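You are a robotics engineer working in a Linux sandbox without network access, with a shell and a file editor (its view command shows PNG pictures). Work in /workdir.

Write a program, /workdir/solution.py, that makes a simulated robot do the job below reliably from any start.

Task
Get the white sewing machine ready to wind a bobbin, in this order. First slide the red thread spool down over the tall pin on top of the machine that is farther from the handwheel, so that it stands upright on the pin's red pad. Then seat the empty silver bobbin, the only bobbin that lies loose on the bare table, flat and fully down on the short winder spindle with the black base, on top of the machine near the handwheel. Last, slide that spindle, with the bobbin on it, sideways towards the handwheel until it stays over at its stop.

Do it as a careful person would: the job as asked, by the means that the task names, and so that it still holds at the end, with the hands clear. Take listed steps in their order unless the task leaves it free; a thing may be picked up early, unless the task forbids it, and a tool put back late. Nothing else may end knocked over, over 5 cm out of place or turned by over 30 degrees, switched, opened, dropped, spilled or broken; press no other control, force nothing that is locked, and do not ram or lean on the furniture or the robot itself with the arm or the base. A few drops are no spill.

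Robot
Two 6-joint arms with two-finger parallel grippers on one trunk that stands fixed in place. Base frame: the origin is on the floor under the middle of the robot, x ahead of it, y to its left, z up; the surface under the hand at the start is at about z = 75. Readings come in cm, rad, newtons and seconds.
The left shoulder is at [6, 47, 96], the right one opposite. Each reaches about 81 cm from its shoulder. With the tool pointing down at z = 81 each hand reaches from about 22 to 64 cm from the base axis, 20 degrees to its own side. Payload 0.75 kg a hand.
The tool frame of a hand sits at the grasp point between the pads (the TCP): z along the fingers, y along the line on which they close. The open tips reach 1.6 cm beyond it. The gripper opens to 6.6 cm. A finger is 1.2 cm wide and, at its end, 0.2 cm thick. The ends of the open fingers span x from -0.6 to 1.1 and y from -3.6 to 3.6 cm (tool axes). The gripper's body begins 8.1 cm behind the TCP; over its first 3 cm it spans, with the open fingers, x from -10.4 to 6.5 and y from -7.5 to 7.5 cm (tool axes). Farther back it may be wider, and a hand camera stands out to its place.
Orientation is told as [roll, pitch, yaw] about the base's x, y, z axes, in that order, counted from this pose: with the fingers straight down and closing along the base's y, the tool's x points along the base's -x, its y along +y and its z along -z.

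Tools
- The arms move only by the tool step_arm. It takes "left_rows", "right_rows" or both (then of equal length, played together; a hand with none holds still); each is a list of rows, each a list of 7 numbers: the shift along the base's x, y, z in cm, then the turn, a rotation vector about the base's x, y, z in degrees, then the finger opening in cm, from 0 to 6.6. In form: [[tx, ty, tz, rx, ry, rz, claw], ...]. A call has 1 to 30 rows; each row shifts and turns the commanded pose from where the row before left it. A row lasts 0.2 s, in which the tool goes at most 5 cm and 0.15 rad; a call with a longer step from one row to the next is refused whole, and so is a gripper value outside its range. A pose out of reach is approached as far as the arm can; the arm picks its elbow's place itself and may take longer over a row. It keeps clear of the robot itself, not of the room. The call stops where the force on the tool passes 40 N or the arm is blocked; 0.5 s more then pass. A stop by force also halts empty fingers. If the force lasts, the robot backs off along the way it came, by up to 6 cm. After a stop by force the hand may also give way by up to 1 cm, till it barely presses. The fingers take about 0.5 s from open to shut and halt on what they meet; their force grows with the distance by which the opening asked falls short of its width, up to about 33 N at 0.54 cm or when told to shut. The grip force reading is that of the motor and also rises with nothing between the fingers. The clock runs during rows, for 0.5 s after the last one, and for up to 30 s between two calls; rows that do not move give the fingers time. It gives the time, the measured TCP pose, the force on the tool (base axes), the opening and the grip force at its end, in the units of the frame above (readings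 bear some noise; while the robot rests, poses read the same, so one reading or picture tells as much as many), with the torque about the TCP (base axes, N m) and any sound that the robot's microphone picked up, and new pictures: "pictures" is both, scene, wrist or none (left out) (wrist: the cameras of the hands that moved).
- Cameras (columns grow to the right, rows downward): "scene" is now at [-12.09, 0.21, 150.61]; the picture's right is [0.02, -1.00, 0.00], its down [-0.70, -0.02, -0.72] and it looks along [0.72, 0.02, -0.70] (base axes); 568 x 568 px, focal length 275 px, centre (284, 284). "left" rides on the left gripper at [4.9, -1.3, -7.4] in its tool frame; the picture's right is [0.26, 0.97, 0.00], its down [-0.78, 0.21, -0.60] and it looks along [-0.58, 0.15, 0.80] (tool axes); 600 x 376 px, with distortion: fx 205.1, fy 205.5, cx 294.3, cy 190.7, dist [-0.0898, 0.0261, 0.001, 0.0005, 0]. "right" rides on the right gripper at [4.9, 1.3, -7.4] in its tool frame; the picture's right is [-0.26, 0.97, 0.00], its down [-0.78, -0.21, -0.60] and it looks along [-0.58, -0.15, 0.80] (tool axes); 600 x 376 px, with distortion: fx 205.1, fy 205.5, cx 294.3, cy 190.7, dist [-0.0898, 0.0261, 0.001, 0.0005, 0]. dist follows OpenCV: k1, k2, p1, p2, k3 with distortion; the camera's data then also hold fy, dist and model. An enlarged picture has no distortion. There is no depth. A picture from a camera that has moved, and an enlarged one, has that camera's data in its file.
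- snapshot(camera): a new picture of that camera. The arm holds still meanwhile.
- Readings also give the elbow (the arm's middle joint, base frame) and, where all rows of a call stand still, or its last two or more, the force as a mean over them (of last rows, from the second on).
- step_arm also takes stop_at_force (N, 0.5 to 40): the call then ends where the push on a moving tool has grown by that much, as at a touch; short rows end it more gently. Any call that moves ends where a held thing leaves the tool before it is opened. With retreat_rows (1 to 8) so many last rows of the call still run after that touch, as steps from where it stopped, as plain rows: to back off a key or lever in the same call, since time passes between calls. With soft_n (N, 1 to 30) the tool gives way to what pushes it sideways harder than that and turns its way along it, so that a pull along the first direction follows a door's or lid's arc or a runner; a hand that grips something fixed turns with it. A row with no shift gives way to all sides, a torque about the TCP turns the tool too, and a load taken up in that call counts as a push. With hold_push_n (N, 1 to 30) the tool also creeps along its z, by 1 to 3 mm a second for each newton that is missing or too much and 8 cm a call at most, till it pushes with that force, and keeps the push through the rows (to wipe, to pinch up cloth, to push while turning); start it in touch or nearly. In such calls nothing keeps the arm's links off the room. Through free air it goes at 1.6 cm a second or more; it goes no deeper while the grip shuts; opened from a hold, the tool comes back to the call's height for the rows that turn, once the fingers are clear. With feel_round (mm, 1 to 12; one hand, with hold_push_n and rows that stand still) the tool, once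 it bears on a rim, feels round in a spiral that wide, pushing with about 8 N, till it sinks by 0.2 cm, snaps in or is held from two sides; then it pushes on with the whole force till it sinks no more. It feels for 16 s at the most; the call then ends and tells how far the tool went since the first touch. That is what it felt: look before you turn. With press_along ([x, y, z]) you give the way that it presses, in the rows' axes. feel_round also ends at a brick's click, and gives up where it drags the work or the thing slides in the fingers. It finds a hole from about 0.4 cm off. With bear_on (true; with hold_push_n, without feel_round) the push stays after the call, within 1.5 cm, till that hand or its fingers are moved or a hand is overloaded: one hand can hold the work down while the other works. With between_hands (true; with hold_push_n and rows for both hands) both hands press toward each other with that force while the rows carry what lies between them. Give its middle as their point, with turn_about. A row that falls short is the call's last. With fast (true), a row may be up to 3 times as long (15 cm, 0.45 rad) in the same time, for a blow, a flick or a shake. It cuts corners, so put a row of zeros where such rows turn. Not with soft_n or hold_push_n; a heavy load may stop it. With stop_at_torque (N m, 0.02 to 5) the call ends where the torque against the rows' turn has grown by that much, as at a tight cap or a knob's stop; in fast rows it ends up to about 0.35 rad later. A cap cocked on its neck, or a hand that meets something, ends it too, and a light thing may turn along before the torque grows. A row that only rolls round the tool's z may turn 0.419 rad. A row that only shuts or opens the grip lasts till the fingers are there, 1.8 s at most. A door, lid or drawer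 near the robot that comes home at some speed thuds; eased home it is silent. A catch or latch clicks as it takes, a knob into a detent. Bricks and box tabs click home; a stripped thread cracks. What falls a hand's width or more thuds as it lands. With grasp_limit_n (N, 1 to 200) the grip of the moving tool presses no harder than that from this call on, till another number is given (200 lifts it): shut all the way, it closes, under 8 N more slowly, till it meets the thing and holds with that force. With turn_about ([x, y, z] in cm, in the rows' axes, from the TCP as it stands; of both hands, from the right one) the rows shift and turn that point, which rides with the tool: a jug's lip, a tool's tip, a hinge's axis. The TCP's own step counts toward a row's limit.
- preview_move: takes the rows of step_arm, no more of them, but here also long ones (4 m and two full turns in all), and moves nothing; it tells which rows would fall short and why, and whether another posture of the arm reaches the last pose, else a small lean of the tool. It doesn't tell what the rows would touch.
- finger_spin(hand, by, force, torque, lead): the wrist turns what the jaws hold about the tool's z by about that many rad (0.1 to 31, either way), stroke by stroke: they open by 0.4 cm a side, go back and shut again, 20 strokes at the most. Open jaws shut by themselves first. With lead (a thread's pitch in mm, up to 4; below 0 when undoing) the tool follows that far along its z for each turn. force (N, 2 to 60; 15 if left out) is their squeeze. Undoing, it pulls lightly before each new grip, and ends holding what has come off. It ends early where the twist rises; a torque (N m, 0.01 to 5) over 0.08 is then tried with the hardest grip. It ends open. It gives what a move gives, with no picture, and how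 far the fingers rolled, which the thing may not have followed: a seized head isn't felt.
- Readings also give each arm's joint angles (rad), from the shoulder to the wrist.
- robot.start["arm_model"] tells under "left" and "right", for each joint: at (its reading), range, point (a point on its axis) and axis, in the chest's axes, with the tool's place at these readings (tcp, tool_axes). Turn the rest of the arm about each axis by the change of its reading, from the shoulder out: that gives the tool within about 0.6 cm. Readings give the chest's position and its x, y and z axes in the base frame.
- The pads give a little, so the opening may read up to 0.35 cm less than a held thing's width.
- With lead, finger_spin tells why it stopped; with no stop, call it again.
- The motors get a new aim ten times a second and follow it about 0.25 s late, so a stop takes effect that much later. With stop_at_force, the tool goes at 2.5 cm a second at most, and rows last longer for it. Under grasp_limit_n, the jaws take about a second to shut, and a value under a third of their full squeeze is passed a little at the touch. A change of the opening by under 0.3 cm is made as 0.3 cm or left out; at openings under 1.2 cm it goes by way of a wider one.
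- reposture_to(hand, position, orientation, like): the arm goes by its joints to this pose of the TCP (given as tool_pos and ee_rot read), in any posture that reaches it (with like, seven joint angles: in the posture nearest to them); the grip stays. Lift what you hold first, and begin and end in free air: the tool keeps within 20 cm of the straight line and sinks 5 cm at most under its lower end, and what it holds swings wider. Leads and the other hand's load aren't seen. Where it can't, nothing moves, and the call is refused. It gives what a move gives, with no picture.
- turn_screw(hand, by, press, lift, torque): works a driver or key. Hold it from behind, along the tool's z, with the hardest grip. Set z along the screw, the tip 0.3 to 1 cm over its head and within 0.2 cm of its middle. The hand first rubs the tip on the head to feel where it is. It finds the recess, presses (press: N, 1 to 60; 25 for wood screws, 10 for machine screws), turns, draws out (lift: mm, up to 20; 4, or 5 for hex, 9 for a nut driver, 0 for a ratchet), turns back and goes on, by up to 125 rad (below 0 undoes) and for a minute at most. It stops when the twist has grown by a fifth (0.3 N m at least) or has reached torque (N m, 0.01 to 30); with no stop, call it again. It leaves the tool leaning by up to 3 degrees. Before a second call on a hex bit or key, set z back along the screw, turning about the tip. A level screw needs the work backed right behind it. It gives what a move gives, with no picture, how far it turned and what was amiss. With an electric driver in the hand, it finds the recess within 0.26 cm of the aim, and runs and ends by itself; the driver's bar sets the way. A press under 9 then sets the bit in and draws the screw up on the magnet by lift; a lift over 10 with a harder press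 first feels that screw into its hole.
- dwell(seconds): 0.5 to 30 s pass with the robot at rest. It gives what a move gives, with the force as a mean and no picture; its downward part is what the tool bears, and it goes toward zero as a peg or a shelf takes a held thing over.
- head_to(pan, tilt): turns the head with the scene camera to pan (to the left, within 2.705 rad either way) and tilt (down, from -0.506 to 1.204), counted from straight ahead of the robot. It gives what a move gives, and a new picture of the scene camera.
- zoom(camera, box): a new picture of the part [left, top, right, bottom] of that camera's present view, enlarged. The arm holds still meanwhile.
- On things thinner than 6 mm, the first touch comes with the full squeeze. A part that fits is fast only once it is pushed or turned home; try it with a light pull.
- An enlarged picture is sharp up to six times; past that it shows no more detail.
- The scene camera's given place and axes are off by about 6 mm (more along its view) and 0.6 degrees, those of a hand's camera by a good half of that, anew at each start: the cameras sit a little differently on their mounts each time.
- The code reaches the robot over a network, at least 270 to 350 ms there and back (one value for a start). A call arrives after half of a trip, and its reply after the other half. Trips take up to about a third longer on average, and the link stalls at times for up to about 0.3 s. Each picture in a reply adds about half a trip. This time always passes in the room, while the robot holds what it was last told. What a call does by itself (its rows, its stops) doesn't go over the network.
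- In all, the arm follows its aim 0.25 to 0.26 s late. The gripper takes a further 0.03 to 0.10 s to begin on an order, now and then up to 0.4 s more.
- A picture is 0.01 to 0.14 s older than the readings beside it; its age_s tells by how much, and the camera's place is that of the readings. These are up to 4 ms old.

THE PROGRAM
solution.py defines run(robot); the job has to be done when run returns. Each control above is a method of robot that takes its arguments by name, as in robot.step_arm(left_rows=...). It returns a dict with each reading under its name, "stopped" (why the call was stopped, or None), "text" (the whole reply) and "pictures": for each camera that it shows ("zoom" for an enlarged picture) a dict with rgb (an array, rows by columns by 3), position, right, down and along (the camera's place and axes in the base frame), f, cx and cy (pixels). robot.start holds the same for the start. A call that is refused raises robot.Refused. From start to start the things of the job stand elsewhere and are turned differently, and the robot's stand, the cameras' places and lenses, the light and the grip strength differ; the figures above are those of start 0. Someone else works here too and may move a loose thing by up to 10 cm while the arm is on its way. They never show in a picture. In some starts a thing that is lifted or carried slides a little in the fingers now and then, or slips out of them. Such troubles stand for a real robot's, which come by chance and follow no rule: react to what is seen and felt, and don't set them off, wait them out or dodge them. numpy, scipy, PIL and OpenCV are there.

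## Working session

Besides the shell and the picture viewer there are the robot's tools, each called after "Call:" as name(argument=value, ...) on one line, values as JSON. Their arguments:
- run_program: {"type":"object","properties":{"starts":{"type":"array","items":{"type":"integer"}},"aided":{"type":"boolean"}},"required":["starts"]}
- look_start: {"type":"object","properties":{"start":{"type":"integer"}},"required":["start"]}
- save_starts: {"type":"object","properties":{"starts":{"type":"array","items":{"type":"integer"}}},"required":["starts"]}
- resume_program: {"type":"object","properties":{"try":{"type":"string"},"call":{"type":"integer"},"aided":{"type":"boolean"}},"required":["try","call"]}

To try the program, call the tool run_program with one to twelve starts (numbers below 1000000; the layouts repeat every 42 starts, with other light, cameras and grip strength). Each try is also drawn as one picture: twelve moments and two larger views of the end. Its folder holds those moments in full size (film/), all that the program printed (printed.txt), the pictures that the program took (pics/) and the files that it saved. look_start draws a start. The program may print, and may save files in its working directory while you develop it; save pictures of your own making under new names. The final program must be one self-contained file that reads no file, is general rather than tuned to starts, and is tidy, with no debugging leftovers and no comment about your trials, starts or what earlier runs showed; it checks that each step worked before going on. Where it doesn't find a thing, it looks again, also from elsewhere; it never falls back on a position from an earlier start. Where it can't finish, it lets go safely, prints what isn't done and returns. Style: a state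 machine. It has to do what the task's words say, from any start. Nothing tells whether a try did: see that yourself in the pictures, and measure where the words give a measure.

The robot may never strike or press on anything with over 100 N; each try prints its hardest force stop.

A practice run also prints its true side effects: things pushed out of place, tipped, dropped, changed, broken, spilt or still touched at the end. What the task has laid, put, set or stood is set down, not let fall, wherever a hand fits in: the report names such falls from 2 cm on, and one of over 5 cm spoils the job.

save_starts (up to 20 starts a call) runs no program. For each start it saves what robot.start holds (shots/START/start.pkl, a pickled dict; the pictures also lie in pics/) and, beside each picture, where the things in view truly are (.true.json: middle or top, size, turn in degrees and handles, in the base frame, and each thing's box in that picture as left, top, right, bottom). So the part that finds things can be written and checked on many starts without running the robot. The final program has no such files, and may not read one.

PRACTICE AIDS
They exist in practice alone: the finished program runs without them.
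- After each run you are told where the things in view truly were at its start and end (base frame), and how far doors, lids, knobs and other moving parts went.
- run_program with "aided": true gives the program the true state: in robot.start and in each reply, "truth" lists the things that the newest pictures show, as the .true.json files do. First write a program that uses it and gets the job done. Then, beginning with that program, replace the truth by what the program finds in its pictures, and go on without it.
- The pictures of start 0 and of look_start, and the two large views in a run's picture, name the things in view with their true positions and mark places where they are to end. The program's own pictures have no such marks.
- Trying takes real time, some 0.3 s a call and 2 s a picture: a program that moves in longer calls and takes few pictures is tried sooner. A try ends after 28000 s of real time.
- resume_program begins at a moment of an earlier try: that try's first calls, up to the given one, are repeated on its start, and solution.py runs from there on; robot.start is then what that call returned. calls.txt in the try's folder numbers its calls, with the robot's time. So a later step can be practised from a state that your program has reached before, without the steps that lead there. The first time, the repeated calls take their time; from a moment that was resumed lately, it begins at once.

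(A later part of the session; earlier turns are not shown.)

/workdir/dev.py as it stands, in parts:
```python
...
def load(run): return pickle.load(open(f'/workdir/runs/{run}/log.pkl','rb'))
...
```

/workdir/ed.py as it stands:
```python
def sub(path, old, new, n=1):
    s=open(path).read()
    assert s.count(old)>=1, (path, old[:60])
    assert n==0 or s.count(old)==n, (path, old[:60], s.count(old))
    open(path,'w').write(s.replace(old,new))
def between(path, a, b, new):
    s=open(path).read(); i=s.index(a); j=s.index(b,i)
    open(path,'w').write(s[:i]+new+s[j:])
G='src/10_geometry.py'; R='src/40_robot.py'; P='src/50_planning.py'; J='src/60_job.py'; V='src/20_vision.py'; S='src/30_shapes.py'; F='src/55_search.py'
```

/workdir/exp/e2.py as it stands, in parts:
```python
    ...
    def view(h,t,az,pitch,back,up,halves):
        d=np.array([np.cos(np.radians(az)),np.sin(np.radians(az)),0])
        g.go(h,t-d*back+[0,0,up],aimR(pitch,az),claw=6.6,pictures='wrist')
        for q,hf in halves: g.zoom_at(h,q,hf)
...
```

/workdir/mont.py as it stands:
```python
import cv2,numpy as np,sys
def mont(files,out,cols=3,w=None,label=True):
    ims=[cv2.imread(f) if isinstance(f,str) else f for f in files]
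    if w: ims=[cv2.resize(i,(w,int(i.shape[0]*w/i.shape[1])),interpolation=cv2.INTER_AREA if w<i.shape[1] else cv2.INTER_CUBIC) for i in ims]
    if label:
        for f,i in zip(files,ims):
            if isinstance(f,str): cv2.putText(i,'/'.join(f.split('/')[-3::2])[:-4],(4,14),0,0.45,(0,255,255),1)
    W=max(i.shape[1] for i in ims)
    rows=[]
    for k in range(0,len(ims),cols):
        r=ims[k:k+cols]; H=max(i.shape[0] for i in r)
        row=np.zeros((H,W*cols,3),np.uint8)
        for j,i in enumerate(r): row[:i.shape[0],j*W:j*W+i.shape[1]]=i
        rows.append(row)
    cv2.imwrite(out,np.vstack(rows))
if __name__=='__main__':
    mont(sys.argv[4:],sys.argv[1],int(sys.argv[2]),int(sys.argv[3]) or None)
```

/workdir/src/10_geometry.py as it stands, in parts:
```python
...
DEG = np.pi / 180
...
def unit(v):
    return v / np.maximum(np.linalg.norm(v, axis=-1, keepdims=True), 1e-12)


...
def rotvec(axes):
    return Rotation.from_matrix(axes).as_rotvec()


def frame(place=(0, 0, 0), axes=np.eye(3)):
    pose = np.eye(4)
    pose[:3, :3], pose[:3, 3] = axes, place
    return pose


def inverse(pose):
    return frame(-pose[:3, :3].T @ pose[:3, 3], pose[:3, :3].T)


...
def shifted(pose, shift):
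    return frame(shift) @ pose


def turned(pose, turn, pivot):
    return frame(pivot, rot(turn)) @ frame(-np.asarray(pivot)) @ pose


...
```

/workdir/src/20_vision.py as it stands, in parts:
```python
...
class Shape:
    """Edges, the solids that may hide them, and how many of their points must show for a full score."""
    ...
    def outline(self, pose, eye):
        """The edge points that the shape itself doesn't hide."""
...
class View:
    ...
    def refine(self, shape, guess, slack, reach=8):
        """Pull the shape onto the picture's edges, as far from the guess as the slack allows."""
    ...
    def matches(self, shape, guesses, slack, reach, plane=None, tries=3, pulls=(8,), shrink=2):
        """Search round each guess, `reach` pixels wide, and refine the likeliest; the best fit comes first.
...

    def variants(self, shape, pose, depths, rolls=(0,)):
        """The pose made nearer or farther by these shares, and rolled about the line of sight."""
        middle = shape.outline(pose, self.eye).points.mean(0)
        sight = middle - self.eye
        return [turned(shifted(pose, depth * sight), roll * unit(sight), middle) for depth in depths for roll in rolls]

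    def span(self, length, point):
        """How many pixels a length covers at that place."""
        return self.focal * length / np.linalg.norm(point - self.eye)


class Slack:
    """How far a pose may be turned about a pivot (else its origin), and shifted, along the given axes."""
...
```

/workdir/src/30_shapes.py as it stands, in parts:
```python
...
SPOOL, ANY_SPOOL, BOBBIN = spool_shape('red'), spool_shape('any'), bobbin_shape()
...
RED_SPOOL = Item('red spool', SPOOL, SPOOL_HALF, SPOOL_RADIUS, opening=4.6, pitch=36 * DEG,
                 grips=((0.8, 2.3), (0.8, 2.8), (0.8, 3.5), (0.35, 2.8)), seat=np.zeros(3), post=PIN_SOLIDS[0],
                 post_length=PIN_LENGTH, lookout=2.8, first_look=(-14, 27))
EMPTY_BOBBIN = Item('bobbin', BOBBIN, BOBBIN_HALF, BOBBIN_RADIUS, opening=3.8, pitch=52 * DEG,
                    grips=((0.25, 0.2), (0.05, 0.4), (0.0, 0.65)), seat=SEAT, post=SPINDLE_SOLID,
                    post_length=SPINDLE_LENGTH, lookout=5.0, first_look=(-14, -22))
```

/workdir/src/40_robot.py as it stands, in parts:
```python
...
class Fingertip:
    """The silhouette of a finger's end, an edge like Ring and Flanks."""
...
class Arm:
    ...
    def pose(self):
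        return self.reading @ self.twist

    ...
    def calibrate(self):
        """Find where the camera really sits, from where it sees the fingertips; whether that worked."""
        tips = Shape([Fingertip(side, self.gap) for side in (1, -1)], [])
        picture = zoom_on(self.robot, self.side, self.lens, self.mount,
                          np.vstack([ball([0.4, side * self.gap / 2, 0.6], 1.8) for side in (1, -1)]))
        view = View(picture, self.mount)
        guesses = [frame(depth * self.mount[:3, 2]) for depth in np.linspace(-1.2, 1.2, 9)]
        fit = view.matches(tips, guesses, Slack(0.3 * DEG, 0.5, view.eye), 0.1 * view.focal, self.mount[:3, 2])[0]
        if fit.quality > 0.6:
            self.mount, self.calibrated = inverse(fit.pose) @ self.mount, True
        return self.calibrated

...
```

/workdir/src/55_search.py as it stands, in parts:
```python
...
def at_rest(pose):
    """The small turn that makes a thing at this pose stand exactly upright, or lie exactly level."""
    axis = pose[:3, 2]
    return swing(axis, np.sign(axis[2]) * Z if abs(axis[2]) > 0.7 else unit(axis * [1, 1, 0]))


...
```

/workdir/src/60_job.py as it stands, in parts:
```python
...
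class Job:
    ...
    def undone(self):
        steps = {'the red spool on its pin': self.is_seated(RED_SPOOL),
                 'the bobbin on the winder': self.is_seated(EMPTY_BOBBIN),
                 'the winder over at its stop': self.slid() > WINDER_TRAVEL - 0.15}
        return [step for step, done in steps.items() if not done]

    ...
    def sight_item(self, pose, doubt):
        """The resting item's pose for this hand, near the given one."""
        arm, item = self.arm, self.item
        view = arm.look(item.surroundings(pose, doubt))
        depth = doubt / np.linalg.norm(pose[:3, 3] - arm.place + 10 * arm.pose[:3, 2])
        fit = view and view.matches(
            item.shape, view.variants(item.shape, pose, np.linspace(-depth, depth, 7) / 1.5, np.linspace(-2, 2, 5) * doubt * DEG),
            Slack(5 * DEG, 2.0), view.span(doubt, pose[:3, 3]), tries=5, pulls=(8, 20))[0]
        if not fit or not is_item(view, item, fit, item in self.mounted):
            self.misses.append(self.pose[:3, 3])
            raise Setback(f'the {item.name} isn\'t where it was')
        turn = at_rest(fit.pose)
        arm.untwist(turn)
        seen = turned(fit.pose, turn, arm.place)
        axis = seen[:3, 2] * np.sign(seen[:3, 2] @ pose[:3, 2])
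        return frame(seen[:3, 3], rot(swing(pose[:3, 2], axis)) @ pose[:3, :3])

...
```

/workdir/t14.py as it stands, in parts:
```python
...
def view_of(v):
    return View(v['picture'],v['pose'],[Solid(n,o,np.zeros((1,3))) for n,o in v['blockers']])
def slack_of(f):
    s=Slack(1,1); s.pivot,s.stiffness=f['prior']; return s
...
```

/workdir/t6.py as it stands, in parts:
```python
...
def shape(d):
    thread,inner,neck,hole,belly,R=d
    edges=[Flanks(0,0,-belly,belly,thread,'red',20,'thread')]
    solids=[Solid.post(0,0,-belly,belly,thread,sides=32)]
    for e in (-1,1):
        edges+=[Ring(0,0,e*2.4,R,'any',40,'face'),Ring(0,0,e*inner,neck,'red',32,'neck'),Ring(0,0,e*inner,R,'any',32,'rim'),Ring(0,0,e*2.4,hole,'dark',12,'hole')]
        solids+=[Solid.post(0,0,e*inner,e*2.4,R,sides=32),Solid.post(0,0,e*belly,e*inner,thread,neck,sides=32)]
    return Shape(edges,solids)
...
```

View /workdir/view/a.png

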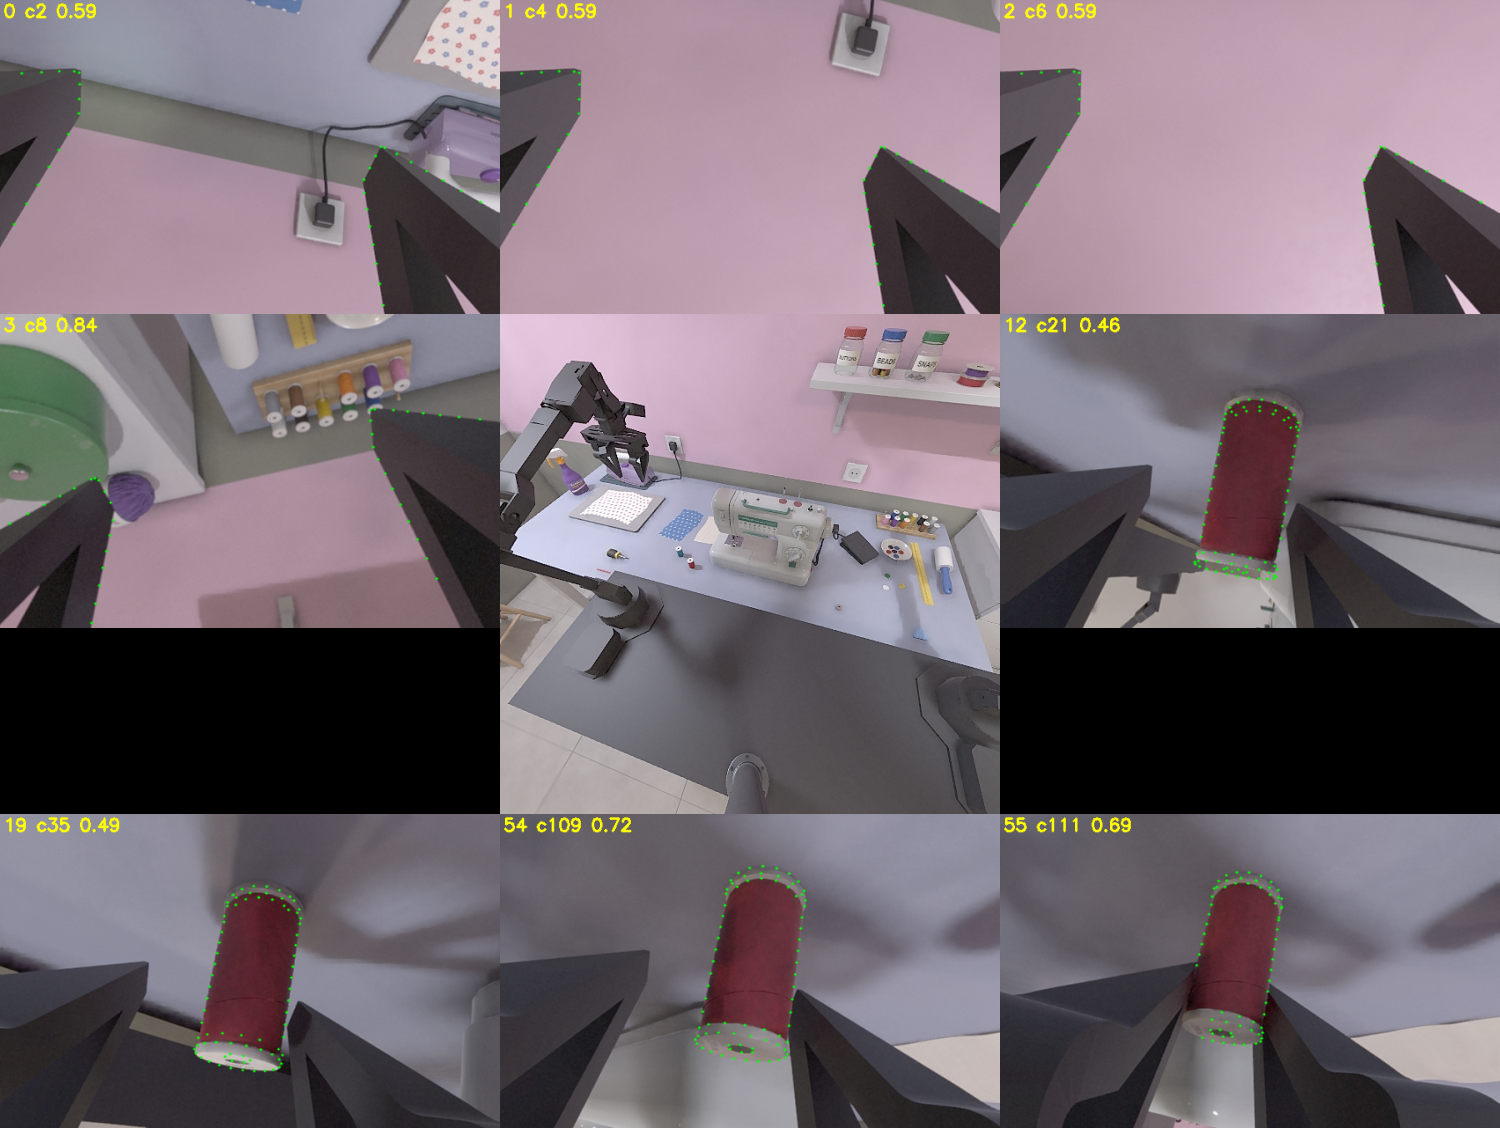

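```bash
cd /workdir && cat t14.py | head -20; python3 - <<'EOF'
from dev import *
import os
for run in sorted(os.listdir('runs')):
    if run[:3] in ('026','027','028'):
        V=load(run)['views']; out=run[4:]
        for v in V[:6]:
            F=[f for f in v['fits'] if 'finger' in f['support']]
            if F:
                f=max(F,key=lambda f:f['quality']); out+=f" | {f['quality']:.2f} {f['support']['finger']:.2f} n{len(f['pixels'])} {np.round(f['pose'][:3,3],1)} {np.linalg.norm(rotvec(f['pose'][:3,:3]))/DEG:.1f}"
        print(out[:130])
EOF
```

```text
from dev import *
import time
def view_of(v):
    return View(v['picture'],v['pose'],[Solid(n,o,np.zeros((1,3))) for n,o in v['blockers']])
def slack_of(f):
    s=Slack(1,1); s.pivot,s.stiffness=f['prior']; return s
if __name__=='__main__':
    V=load('023_start7')['views']; v=V[14]; view=view_of(v)
    for f in v['fits']:
        g=view.refine(TOP,f['guess'],slack_of(f),(32,20,12,8,5,3,2,2))
        print(round(f['quality'],2),round(g.quality,2),g.pose[:3,3],rotvec(g.pose[:3,:3])/DEG, f['guess'][:3,3],rotvec(f['guess'][:3,:3])/DEG)
    M=start_truth(7)[0]; print(M[:3,3],rotvec(M[:3,:3])/DEG)
    for f in V[0:4]:
        for x in f['fits'][:2]: print(round(x['quality'],2),x['pose'][:3,3],rotvec(x['pose'][:3,:3])/DEG)
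start0 | 0.79 0.97 n65 [-0.2  0.3 -0.3] 0.1 | 0.84 0.97 n69 [-0.2 -0.6  0.3] 0.2
start1 | 0.81 0.93 n70 [0.1 0.2 0.3] 0.2 | 0.83 0.96 n69 [-0.3 -0.   0.2] 0.1
start3 | 0.75 0.86 n70 [-0.   0.2  0.3] 0.2 | 0.62 0.74 n67 [ 0.2  0.3 -0.1] 0.1
start4 | 0.85 0.91 n75 [-0.2  0.2  0.8] 0.2 | 0.72 0.90 n64 [ 0.6  0.1 -0.3] 0.1
start5 | 0.72 0.88 n65 [ 0.2 -0.1 -0.2] 0.1 | 0.75 0.90 n66 [ 0.2  0.2 -0.2] 0.3
start6 | 0.72 0.91 n64 [ 0.3  0.2 -0.5] 0.2 | 0.77 0.95 n65 [ 0.4  0.4 -0.3] 0.1
start8 | 0.78 0.93 n67 [-0.1  0.1  0. ] 0.1 | 0.77 0.95 n65 [ 0.  -0.2 -0.3] 0.1
start9 | 0.73 0.97 n60 [-0.1 -0.3 -0.8] 0.2 | 0.62 0.84 n59 [ 0.3  0.4 -0.7] 0.2
start15 | 0.79 0.92 n68 [-0.4  0.   0. ] 0.1 | 0.80 0.96 n66 [ 0.  -0.2 -0. ] 0.1
start16 | 0.77 0.91 n68 [-0.1  0.3  0.1] 0.2 | 0.73 0.91 n64 [ 0.4  0.3 -0.5] 0.1
start21 | 0.80 0.95 n67 [ 0.  -0.1 -0.1] 0.2 | 0.69 0.90 n61 [ 0.3  0.1 -0.7] 0.1
start24 | 0.86 0.96 n72 [-0.7  0.   0.5] 0.1 | 0.85 0.94 n72 [-0.7  0.3  0.6] 0.1
start26 | 0.78 0.95 n66 [-0.3  0.  -0.1] 0.2 | 0.81 0.93 n69 [-0.3  0.5  0.3] 0.1
start28 | 0.78 0.92 n68 [0.1 0.  0.1] 0.1 | 0.83 0.94 n71 [-0.2  0.   0.4] 0.1
start36 | 0.69 0.80 n69 [-0.2 -0.2  0.2] 0.1 | 0.62 0.82 n61 [ 0.   0.1 -0.8] 0.2
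start39 | 0.83 0.95 n70 [-0.1  0.1  0.2] 0.1 | 0.77 0.91 n67 [-0.1  0.1 -0.1] 0.1
start4 | 0.85 0.91 n75 [-0.2  0.2  0.8] 0.2 | 0.72 0.90 n64 [ 0.6  0.1 -0.3] 0.1
start8 | 0.79 0.94 n67 [-0.1  0.1  0. ] 0.1 | 0.78 0.96 n65 [ 0.  -0.2 -0.3] 0.1
start100 | 0.81 0.95 n68 [0.1 0.3 0.1] 0.1 | 0.75 0.95 n63 [-0.3 -0.5 -0.5] 0.1
start101 | 0.87 0.93 n75 [0.1 0.2 0.9] 0.2 | 0.77 0.96 n64 [ 0.  -0.2 -0.4] 0.1
start102 | 0.84 0.96 n70 [-0.1  0.1  0.3] 0.2 | 0.72 0.90 n64 [ 0.4 -0.1 -0.3] 0.1
start103 | 0.74 0.91 n65 [ 0.  -0.1 -0.3] 0.3 | 0.71 0.91 n62 [ 0.1 -0.2 -0.7] 0.2
start104 | 0.59 0.74 n64 [ 0.1 -0.7 -0.1] 0.1 | 0.59 0.74 n64 [ 0.1 -0.7 -0.1] 0.1 | 0.59 0.74 n64 [ 0.1 -0.7 -0.1] 0.1 | 0.84 0.9
start105 | 0.78 0.93 n67 [ 0.2 -0.4 -0. ] 0.2 | 0.58 0.71 n66 [-0.1  0.4 -0.2] 0.1 | 0.60 0.72 n66 [-0.1  0.4 -0.2] 0.1 | 0.60 0.7
start106 | 0.72 0.88 n65 [ 0.5 -0.5 -0.2] 0.1 | 0.77 0.90 n68 [-0.6  0.3  0.1] 0.1
start107 | 0.74 0.93 n64 [ 0.7  0.3 -0.4] 0.1 | 0.77 0.93 n66 [ 0.2  0.2 -0.2] 0.2
start108 | 0.75 0.87 n69 [0.  0.2 0.1] 0.1 | 0.64 0.79 n65 [ 0.2 -0.  -0.3] 0.0
start109 | 0.82 0.92 n71 [-0.  -0.1  0.3] 0.2 | 0.78 0.95 n66 [ 0.   0.3 -0.1] 0.1
start111 | 0.76 0.91 n67 [ 0.2  0.  -0.1] 0.1 | 0.70 0.91 n61 [ 0.2  0.4 -0.6] 0.1
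start114 | 0.77 0.92 n67 [ 0.1  0.4 -0. ] 0.1 | 0.82 0.96 n68 [-0.2 -0.4  0.1] 0.2
```

```bash
cd /workdir && python3 - <<'EOF'
from t14 import *
for run,k in (('028_start104',0),('028_start105',1),('026_start3',1),('028_start108',1),('027_start36',0),('028_start100',0)):
    L=load(run); v=L['views'][k]; view=view_of(v)
    gap=L['log'][v['call']-2][2]['left_finger_gap' if k==0 else 'right_finger_gap']
    out=f'{run} gap {gap}'
    for turn,dg in ((0.3,0),(1,0),(3,0),(0.3,-0.1),(0.3,0.1)):
        tips=Shape([Fingertip(s,gap+dg) for s in (1,-1)],[])
        guesses=[frame(d*view.pose[:3,2]) for d in np.linspace(-1.2,1.2,9)]
        f=view.matches(tips,guesses,Slack(turn*DEG,0.5,view.eye),0.1*view.focal,view.pose[:3,2])[0]
        out+=f"\n   {turn} {dg} {f.support['finger']:.2f} {inverse(f.pose)@view.pose[:,3]-view.pose[:,3]} {rotvec(f.pose[:3,:3])/DEG}"
    print(out)
EOF
```

```text
028_start104 gap 6.59
   0.3 0 0.74 [-0.135  0.72   0.126  0.   ] [-0.111  0.04   0.079]
   1 0 0.96 [-0.138  0.673  0.094  0.   ] [-0.15   0.146  0.5  ]
   3 0 0.96 [-0.135  0.666  0.098  0.   ] [-0.119  0.171  0.524]
   0.3 -0.1 0.73 [-0.201  0.731  0.281  0.   ] [-0.095  0.048  0.067]
   0.3 0.1 0.75 [-0.069  0.707 -0.054  0.   ] [-0.138  0.016  0.133]
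028_start105 gap 6.59
   0.3 0 0.71 [ 0.116 -0.37   0.177  0.   ] [ 0.079 -0.016 -0.043]
   1 0 0.96 [ 0.084 -0.281  0.126  0.   ] [ 0.011 -0.058 -0.664]
   3 0 0.97 [ 0.077 -0.262  0.126  0.   ] [-0.071 -0.095 -0.722]
   0.3 -0.1 0.71 [ 0.028 -0.368  0.257  0.   ] [ 0.159  0.021 -0.237]
   0.3 0.1 0.69 [ 0.19  -0.355  0.011  0.   ] [ 0.069 -0.024 -0.031]
026_start3 gap 6.6
   0.3 0 0.74 [-0.152 -0.319  0.082  0.   ] [ 0.051  0.057 -0.086]
   1 0 0.94 [-0.101 -0.264  0.111  0.   ] [-0.053  0.552 -0.424]
   3 0 0.95 [-0.08  -0.244  0.134  0.   ] [-0.155  0.727 -0.478]
   0.3 -0.1 0.80 [-0.224 -0.332  0.226  0.   ] [ 0.074  0.045 -0.143]
   0.3 0.1 0.69 [-0.076 -0.307 -0.082  0.   ] [ 0.009  0.064 -0.023]
028_start108 gap 6.6
   0.3 0 0.79 [-0.249  0.051  0.337  0.   ] [ 0.004  0.005 -0.021]
   1 0 0.83 [-0.266  0.094  0.332  0.   ] [-0.13  -0.029 -0.24 ]
   3 0 0.84 [-0.272  0.117  0.338  0.   ] [-0.232 -0.033 -0.317]
   0.3 -0.1 0.83 [-0.32   0.038  0.479  0.   ] [ 0.009 -0.007 -0.086]
   0.3 0.1 0.75 [-0.18   0.067  0.186  0.   ] [-0.021  0.004  0.033]
027_start36 gap 6.6
   0.3 0 0.80 [ 0.181  0.152 -0.212  0.   ] [ 0.018  0.065 -0.006]
   1 0 0.89 [ 0.231  0.095 -0.16   0.   ] [0.312 0.493 0.118]
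   3 0 0.90 [ 0.245  0.067 -0.137  0.   ] [0.455 0.635 0.189]
   0.3 -0.1 0.81 [ 0.111  0.172 -0.05   0.   ] [ 0.055  0.062 -0.038]
   0.3 0.1 0.76 [ 0.253  0.133 -0.378  0.   ] [0.005 0.065 0.001]
028_start100 gap 6.6
   0.3 0 0.95 [-0.102 -0.332 -0.094  0.   ] [-0.043  0.037  0.105]
   1 0 0.95 [-0.091 -0.336 -0.083  0.   ] [-0.044  0.135  0.142]
   3 0 0.95 [-0.087 -0.338 -0.079  0.   ] [-0.039  0.164  0.151]
   0.3 -0.1 0.96 [-0.168 -0.305  0.06   0.   ] [-0.047  0.027  0.085]
   0.3 0.1 0.90 [-0.036 -0.354 -0.268  0.   ] [-0.034  0.012  0.086]
```

```bash
cd /workdir && python3 - <<'EOF'
from t14 import *
V=load('028_start104')['views']
for k in (10,11,12,17,18,19):
    v=V[k]; view=view_of(v); print(k,v['call'],[round(float(f['quality']),2) for f in v['fits']])
    f=max(v['fits'],key=lambda f:f['quality']); sl=slack_of(f)
    if k in (12,19):
        res=[]
        for dz in (-.4,-.2,0,.2,.4):
            for g in view.variants(SPOOL,shifted(f['pose'],dz*Z),(-.06,-.03,0,.03,.06)):
                r=view.refine(SPOOL,g,sl,8); res.append((round(float(r.quality),2),(r.pose-f['pose'])[:3,3].round(2),(at_rest(r.pose)/DEG).round(1)))
        res.sort(key=lambda r:-r[0]); print(res[:3]); print('guess-best',(v['fits'][0]['guess']-f['pose'])[:3,3],at_rest(f['pose'])/DEG)
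EOF
```

```text
10 16 [0.64, 0.64, 0.64, 0.64, 0.64, 0.64, 0.64, 0.64, 0.64, 0.65]
11 18 [0.53, 0.53, 0.54, 0.54, 0.54, 0.54, 0.54, 0.53, 0.53, 0.53]
12 21 [0.46, 0.46, 0.46, 0.46, 0.46, 0.46, 0.46, 0.46, 0.46, 0.46]
[(0.71, array([-0.  ,  0.19, -0.14]), array([-6.5,  0.6,  0. ])), (0.55, array([ 0.01, -0.01, -0.17]), array([-6.1,  0.9,  0. ])), (0.55, array([-0.  ,  0.04,  0.12]), array([-5.8,  0.8,  0. ]))]
guess-best [-0.013  0.047  0.001] [ 0.965  0.253 -0.   ]
17 30 [0.67, 0.67, 0.53, 0.53, 0.66, 0.66, 0.53, 0.53, 0.53, 0.53]
18 32 [0.43, 0.59, 0.43, 0.59, 0.59, 0.59, 0.43, 0.59, 0.44, 0.59]
19 35 [0.48, 0.48, 0.49, 0.49, 0.48, 0.48, 0.48, 0.48, 0.48, 0.48]
[(0.76, array([0.1 , 0.09, 0.07]), array([-3.2,  4.6,  0. ])), (0.59, array([0.12, 0.1 , 0.01]), array([ 0.7,  0.5, -0. ])), (0.56, array([0.14, 0.11, 0.01]), array([ 0.3,  0.1, -0. ]))]
guess-best [-0.102 -0.084 -0.026] [ 1.39 -0.8   0.  ]
```

```bash
cd /workdir && python3 - <<'EOF'
from ed import *
sub(R,"tips = Shape([Fingertip(side, self.gap) for side in (1, -1)], [])","tips = Shape([Fingertip(side, self.gap) for side in (1, -1)], [], enough=55)")
sub(R,"Slack(0.3 * DEG, 0.5, view.eye)","Slack(1 * DEG, 0.5, view.eye)")
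between(V,"    def variants(","    def span(",'''    def variants(self, shape, pose, depths, rolls=(0,), nods=(0,)):
        """The pose made nearer or farther by these shares, rolled about the line of sight, and tipped towards it."""
        middle = shape.outline(pose, self.eye).points.mean(0)
        sight = middle - self.eye
        return [turned(shifted(pose, depth * sight), roll * unit(sight) + nod * unit(np.cross(pose[:3, 2], sight)), middle)
                for depth, roll, nod in itertools.product(depths, rolls, nods)]

''')
between(J,"        fit = view and view.matches(\n","        if not fit or not is_item",'''        leans = np.linspace(-1, 1, 5) * (2 + 1.5 * doubt) * DEG
        fit = view and view.matches(
            item.shape, view.variants(item.shape, pose, np.linspace(-depth, depth, 7) / 1.5, leans, (-5 * DEG, 0, 5 * DEG)),
            Slack(5 * DEG, 2.0), view.span(doubt, pose[:3, 3]), tries=8, pulls=(8, 20))[0]
''')
EOF
cat > t19.py <<'EOF'
from t14 import *
import os
from multiprocessing import Pool
def one(run):
    L=load(run); ev=L['events']; out=[]
    for i,v in enumerate(L['views']):
        st=[e for e in ev if e[1]<=i][-1]
        if st[2]!='grasp' or not v['fits'] or v['fits'][0]['prior'][0] is not None: continue
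        item=RED_SPOOL if st[3]=='red spool' else EMPTY_BOBBIN
        view=view_of(v); old=max(v['fits'],key=lambda f:f['quality']); pose=v['fits'][0]['guess']
        first=i==st[1]; doubt=4.5 if first else 0.8
        depth=doubt/np.linalg.norm(pose[:3,3]-view.eye); leans=np.linspace(-1,1,5)*(2+1.5*doubt)*DEG; t=time.time()
        fit=view.matches(item.shape,view.variants(item.shape,pose,np.linspace(-depth,depth,7)/1.5,leans,(-5*DEG,0,5*DEG)),Slack(5*DEG,2.0),view.span(doubt,pose[:3,3]),tries=8,pulls=(8,20))[0]
        out.append((run[4:],i,item.name[:3],first,round(float(old['quality']),2),round(float(fit.quality),2),round(np.linalg.norm(at_rest(old['pose']))/DEG,1),round(np.linalg.norm(at_rest(fit.pose))/DEG,1),round(float(np.linalg.norm((fit.pose-old['pose'])[:3,3])),2),round(time.time()-t,1)))
    return out
with Pool(2) as p: R=sum(p.map(one,[r for r in sorted(os.listdir('runs')) if r[:3] in ('027','028')]),[])
print(len(R),'time',np.mean([r[-1] for r in R]),max(r[-1] for r in R))
for r in R:
    if abs(r[5]-r[4])>0.05 or r[5]<0.58: print(*r)
EOF
python3 t19.py
```

```text
360 time 0.44388888888888894 0.6
start15 8 red False 0.75 0.55 0.0 0.7 0.41 0.5
start15 9 red False 0.61 0.75 1.2 0.8 0.26 0.5
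start24 8 red True 0.65 0.74 3.0 2.5 0.34 0.6
start36 31 bob False 0.29 0.31 4.1 1.9 0.22 0.4
start39 33 bob False 0.26 0.23 4.4 2.4 1.21 0.4
start4 10 red False 0.53 0.7 2.3 1.5 0.37 0.5
start4 11 red False 0.52 0.66 1.6 3.1 0.15 0.5
start8 9 red False 0.58 0.72 1.3 1.1 0.25 0.5
start100 11 red False 0.61 0.67 2.9 0.4 0.14 0.5
start101 9 red False 0.74 0.69 0.4 0.5 0.06 0.5
start101 10 red False 0.59 0.68 2.6 0.9 0.09 0.5
start102 8 red True 0.67 0.74 3.7 2.6 0.48 0.5
start102 44 bob False 0.26 0.27 6.4 8.0 0.94 0.4
start104 9 red True 0.72 0.77 5.6 1.3 0.1 0.5
start104 10 red False 0.65 0.74 0.0 5.5 0.06 0.5
start104 11 red False 0.54 0.77 2.7 4.8 0.12 0.5
start104 12 red False 0.46 0.55 1.0 6.3 0.17 0.5
start104 16 red True 0.71 0.82 2.4 8.4 0.15 0.5
start104 19 red False 0.49 0.58 1.6 5.6 0.09 0.5
start106 10 red False 0.57 0.71 0.8 1.0 0.19 0.5
start106 11 red False 0.58 0.77 3.1 0.3 0.11 0.5
```

```bash
cd /workdir && ls && wc -l src/* && cat build.sh
```

```text
__pycache__
build.sh
dev.py
ed.py
exp
mont.py
pics
reach.py
runs
shots
solution.py
src
start0
t1.py
t10.py
t11.py
t12.py
t13.py
t14.py
t15.py
t16.py
t17.py
t18.py
t19.py
t2.py
t3.py
t4.py
t4b.py
t5.py
t6.py
t7.py
t8.py
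t9.py
tools_list.py
view
  130 src/10_geometry.py
  222 src/20_vision.py
  114 src/30_shapes.py
  286 src/40_robot.py
  213 src/50_planning.py
   82 src/55_search.py
  430 src/60_job.py
   63 src/99_debug.py
 1540 total
#!/bin/bash
# ./build.sh [exp file]  -> dev build;  ./build.sh final -> final build
cd /workdir
if [ "$1" = final ]; then cat src/[1-8]*.py > solution.py
elif [ -n "$1" ]; then cat src/[1-8]*.py $1 src/99_debug.py > solution.py
else cat src/[1-8]*.py src/99_debug.py > solution.py; fi
python3 -m py_compile solution.py && wc solution.py
```

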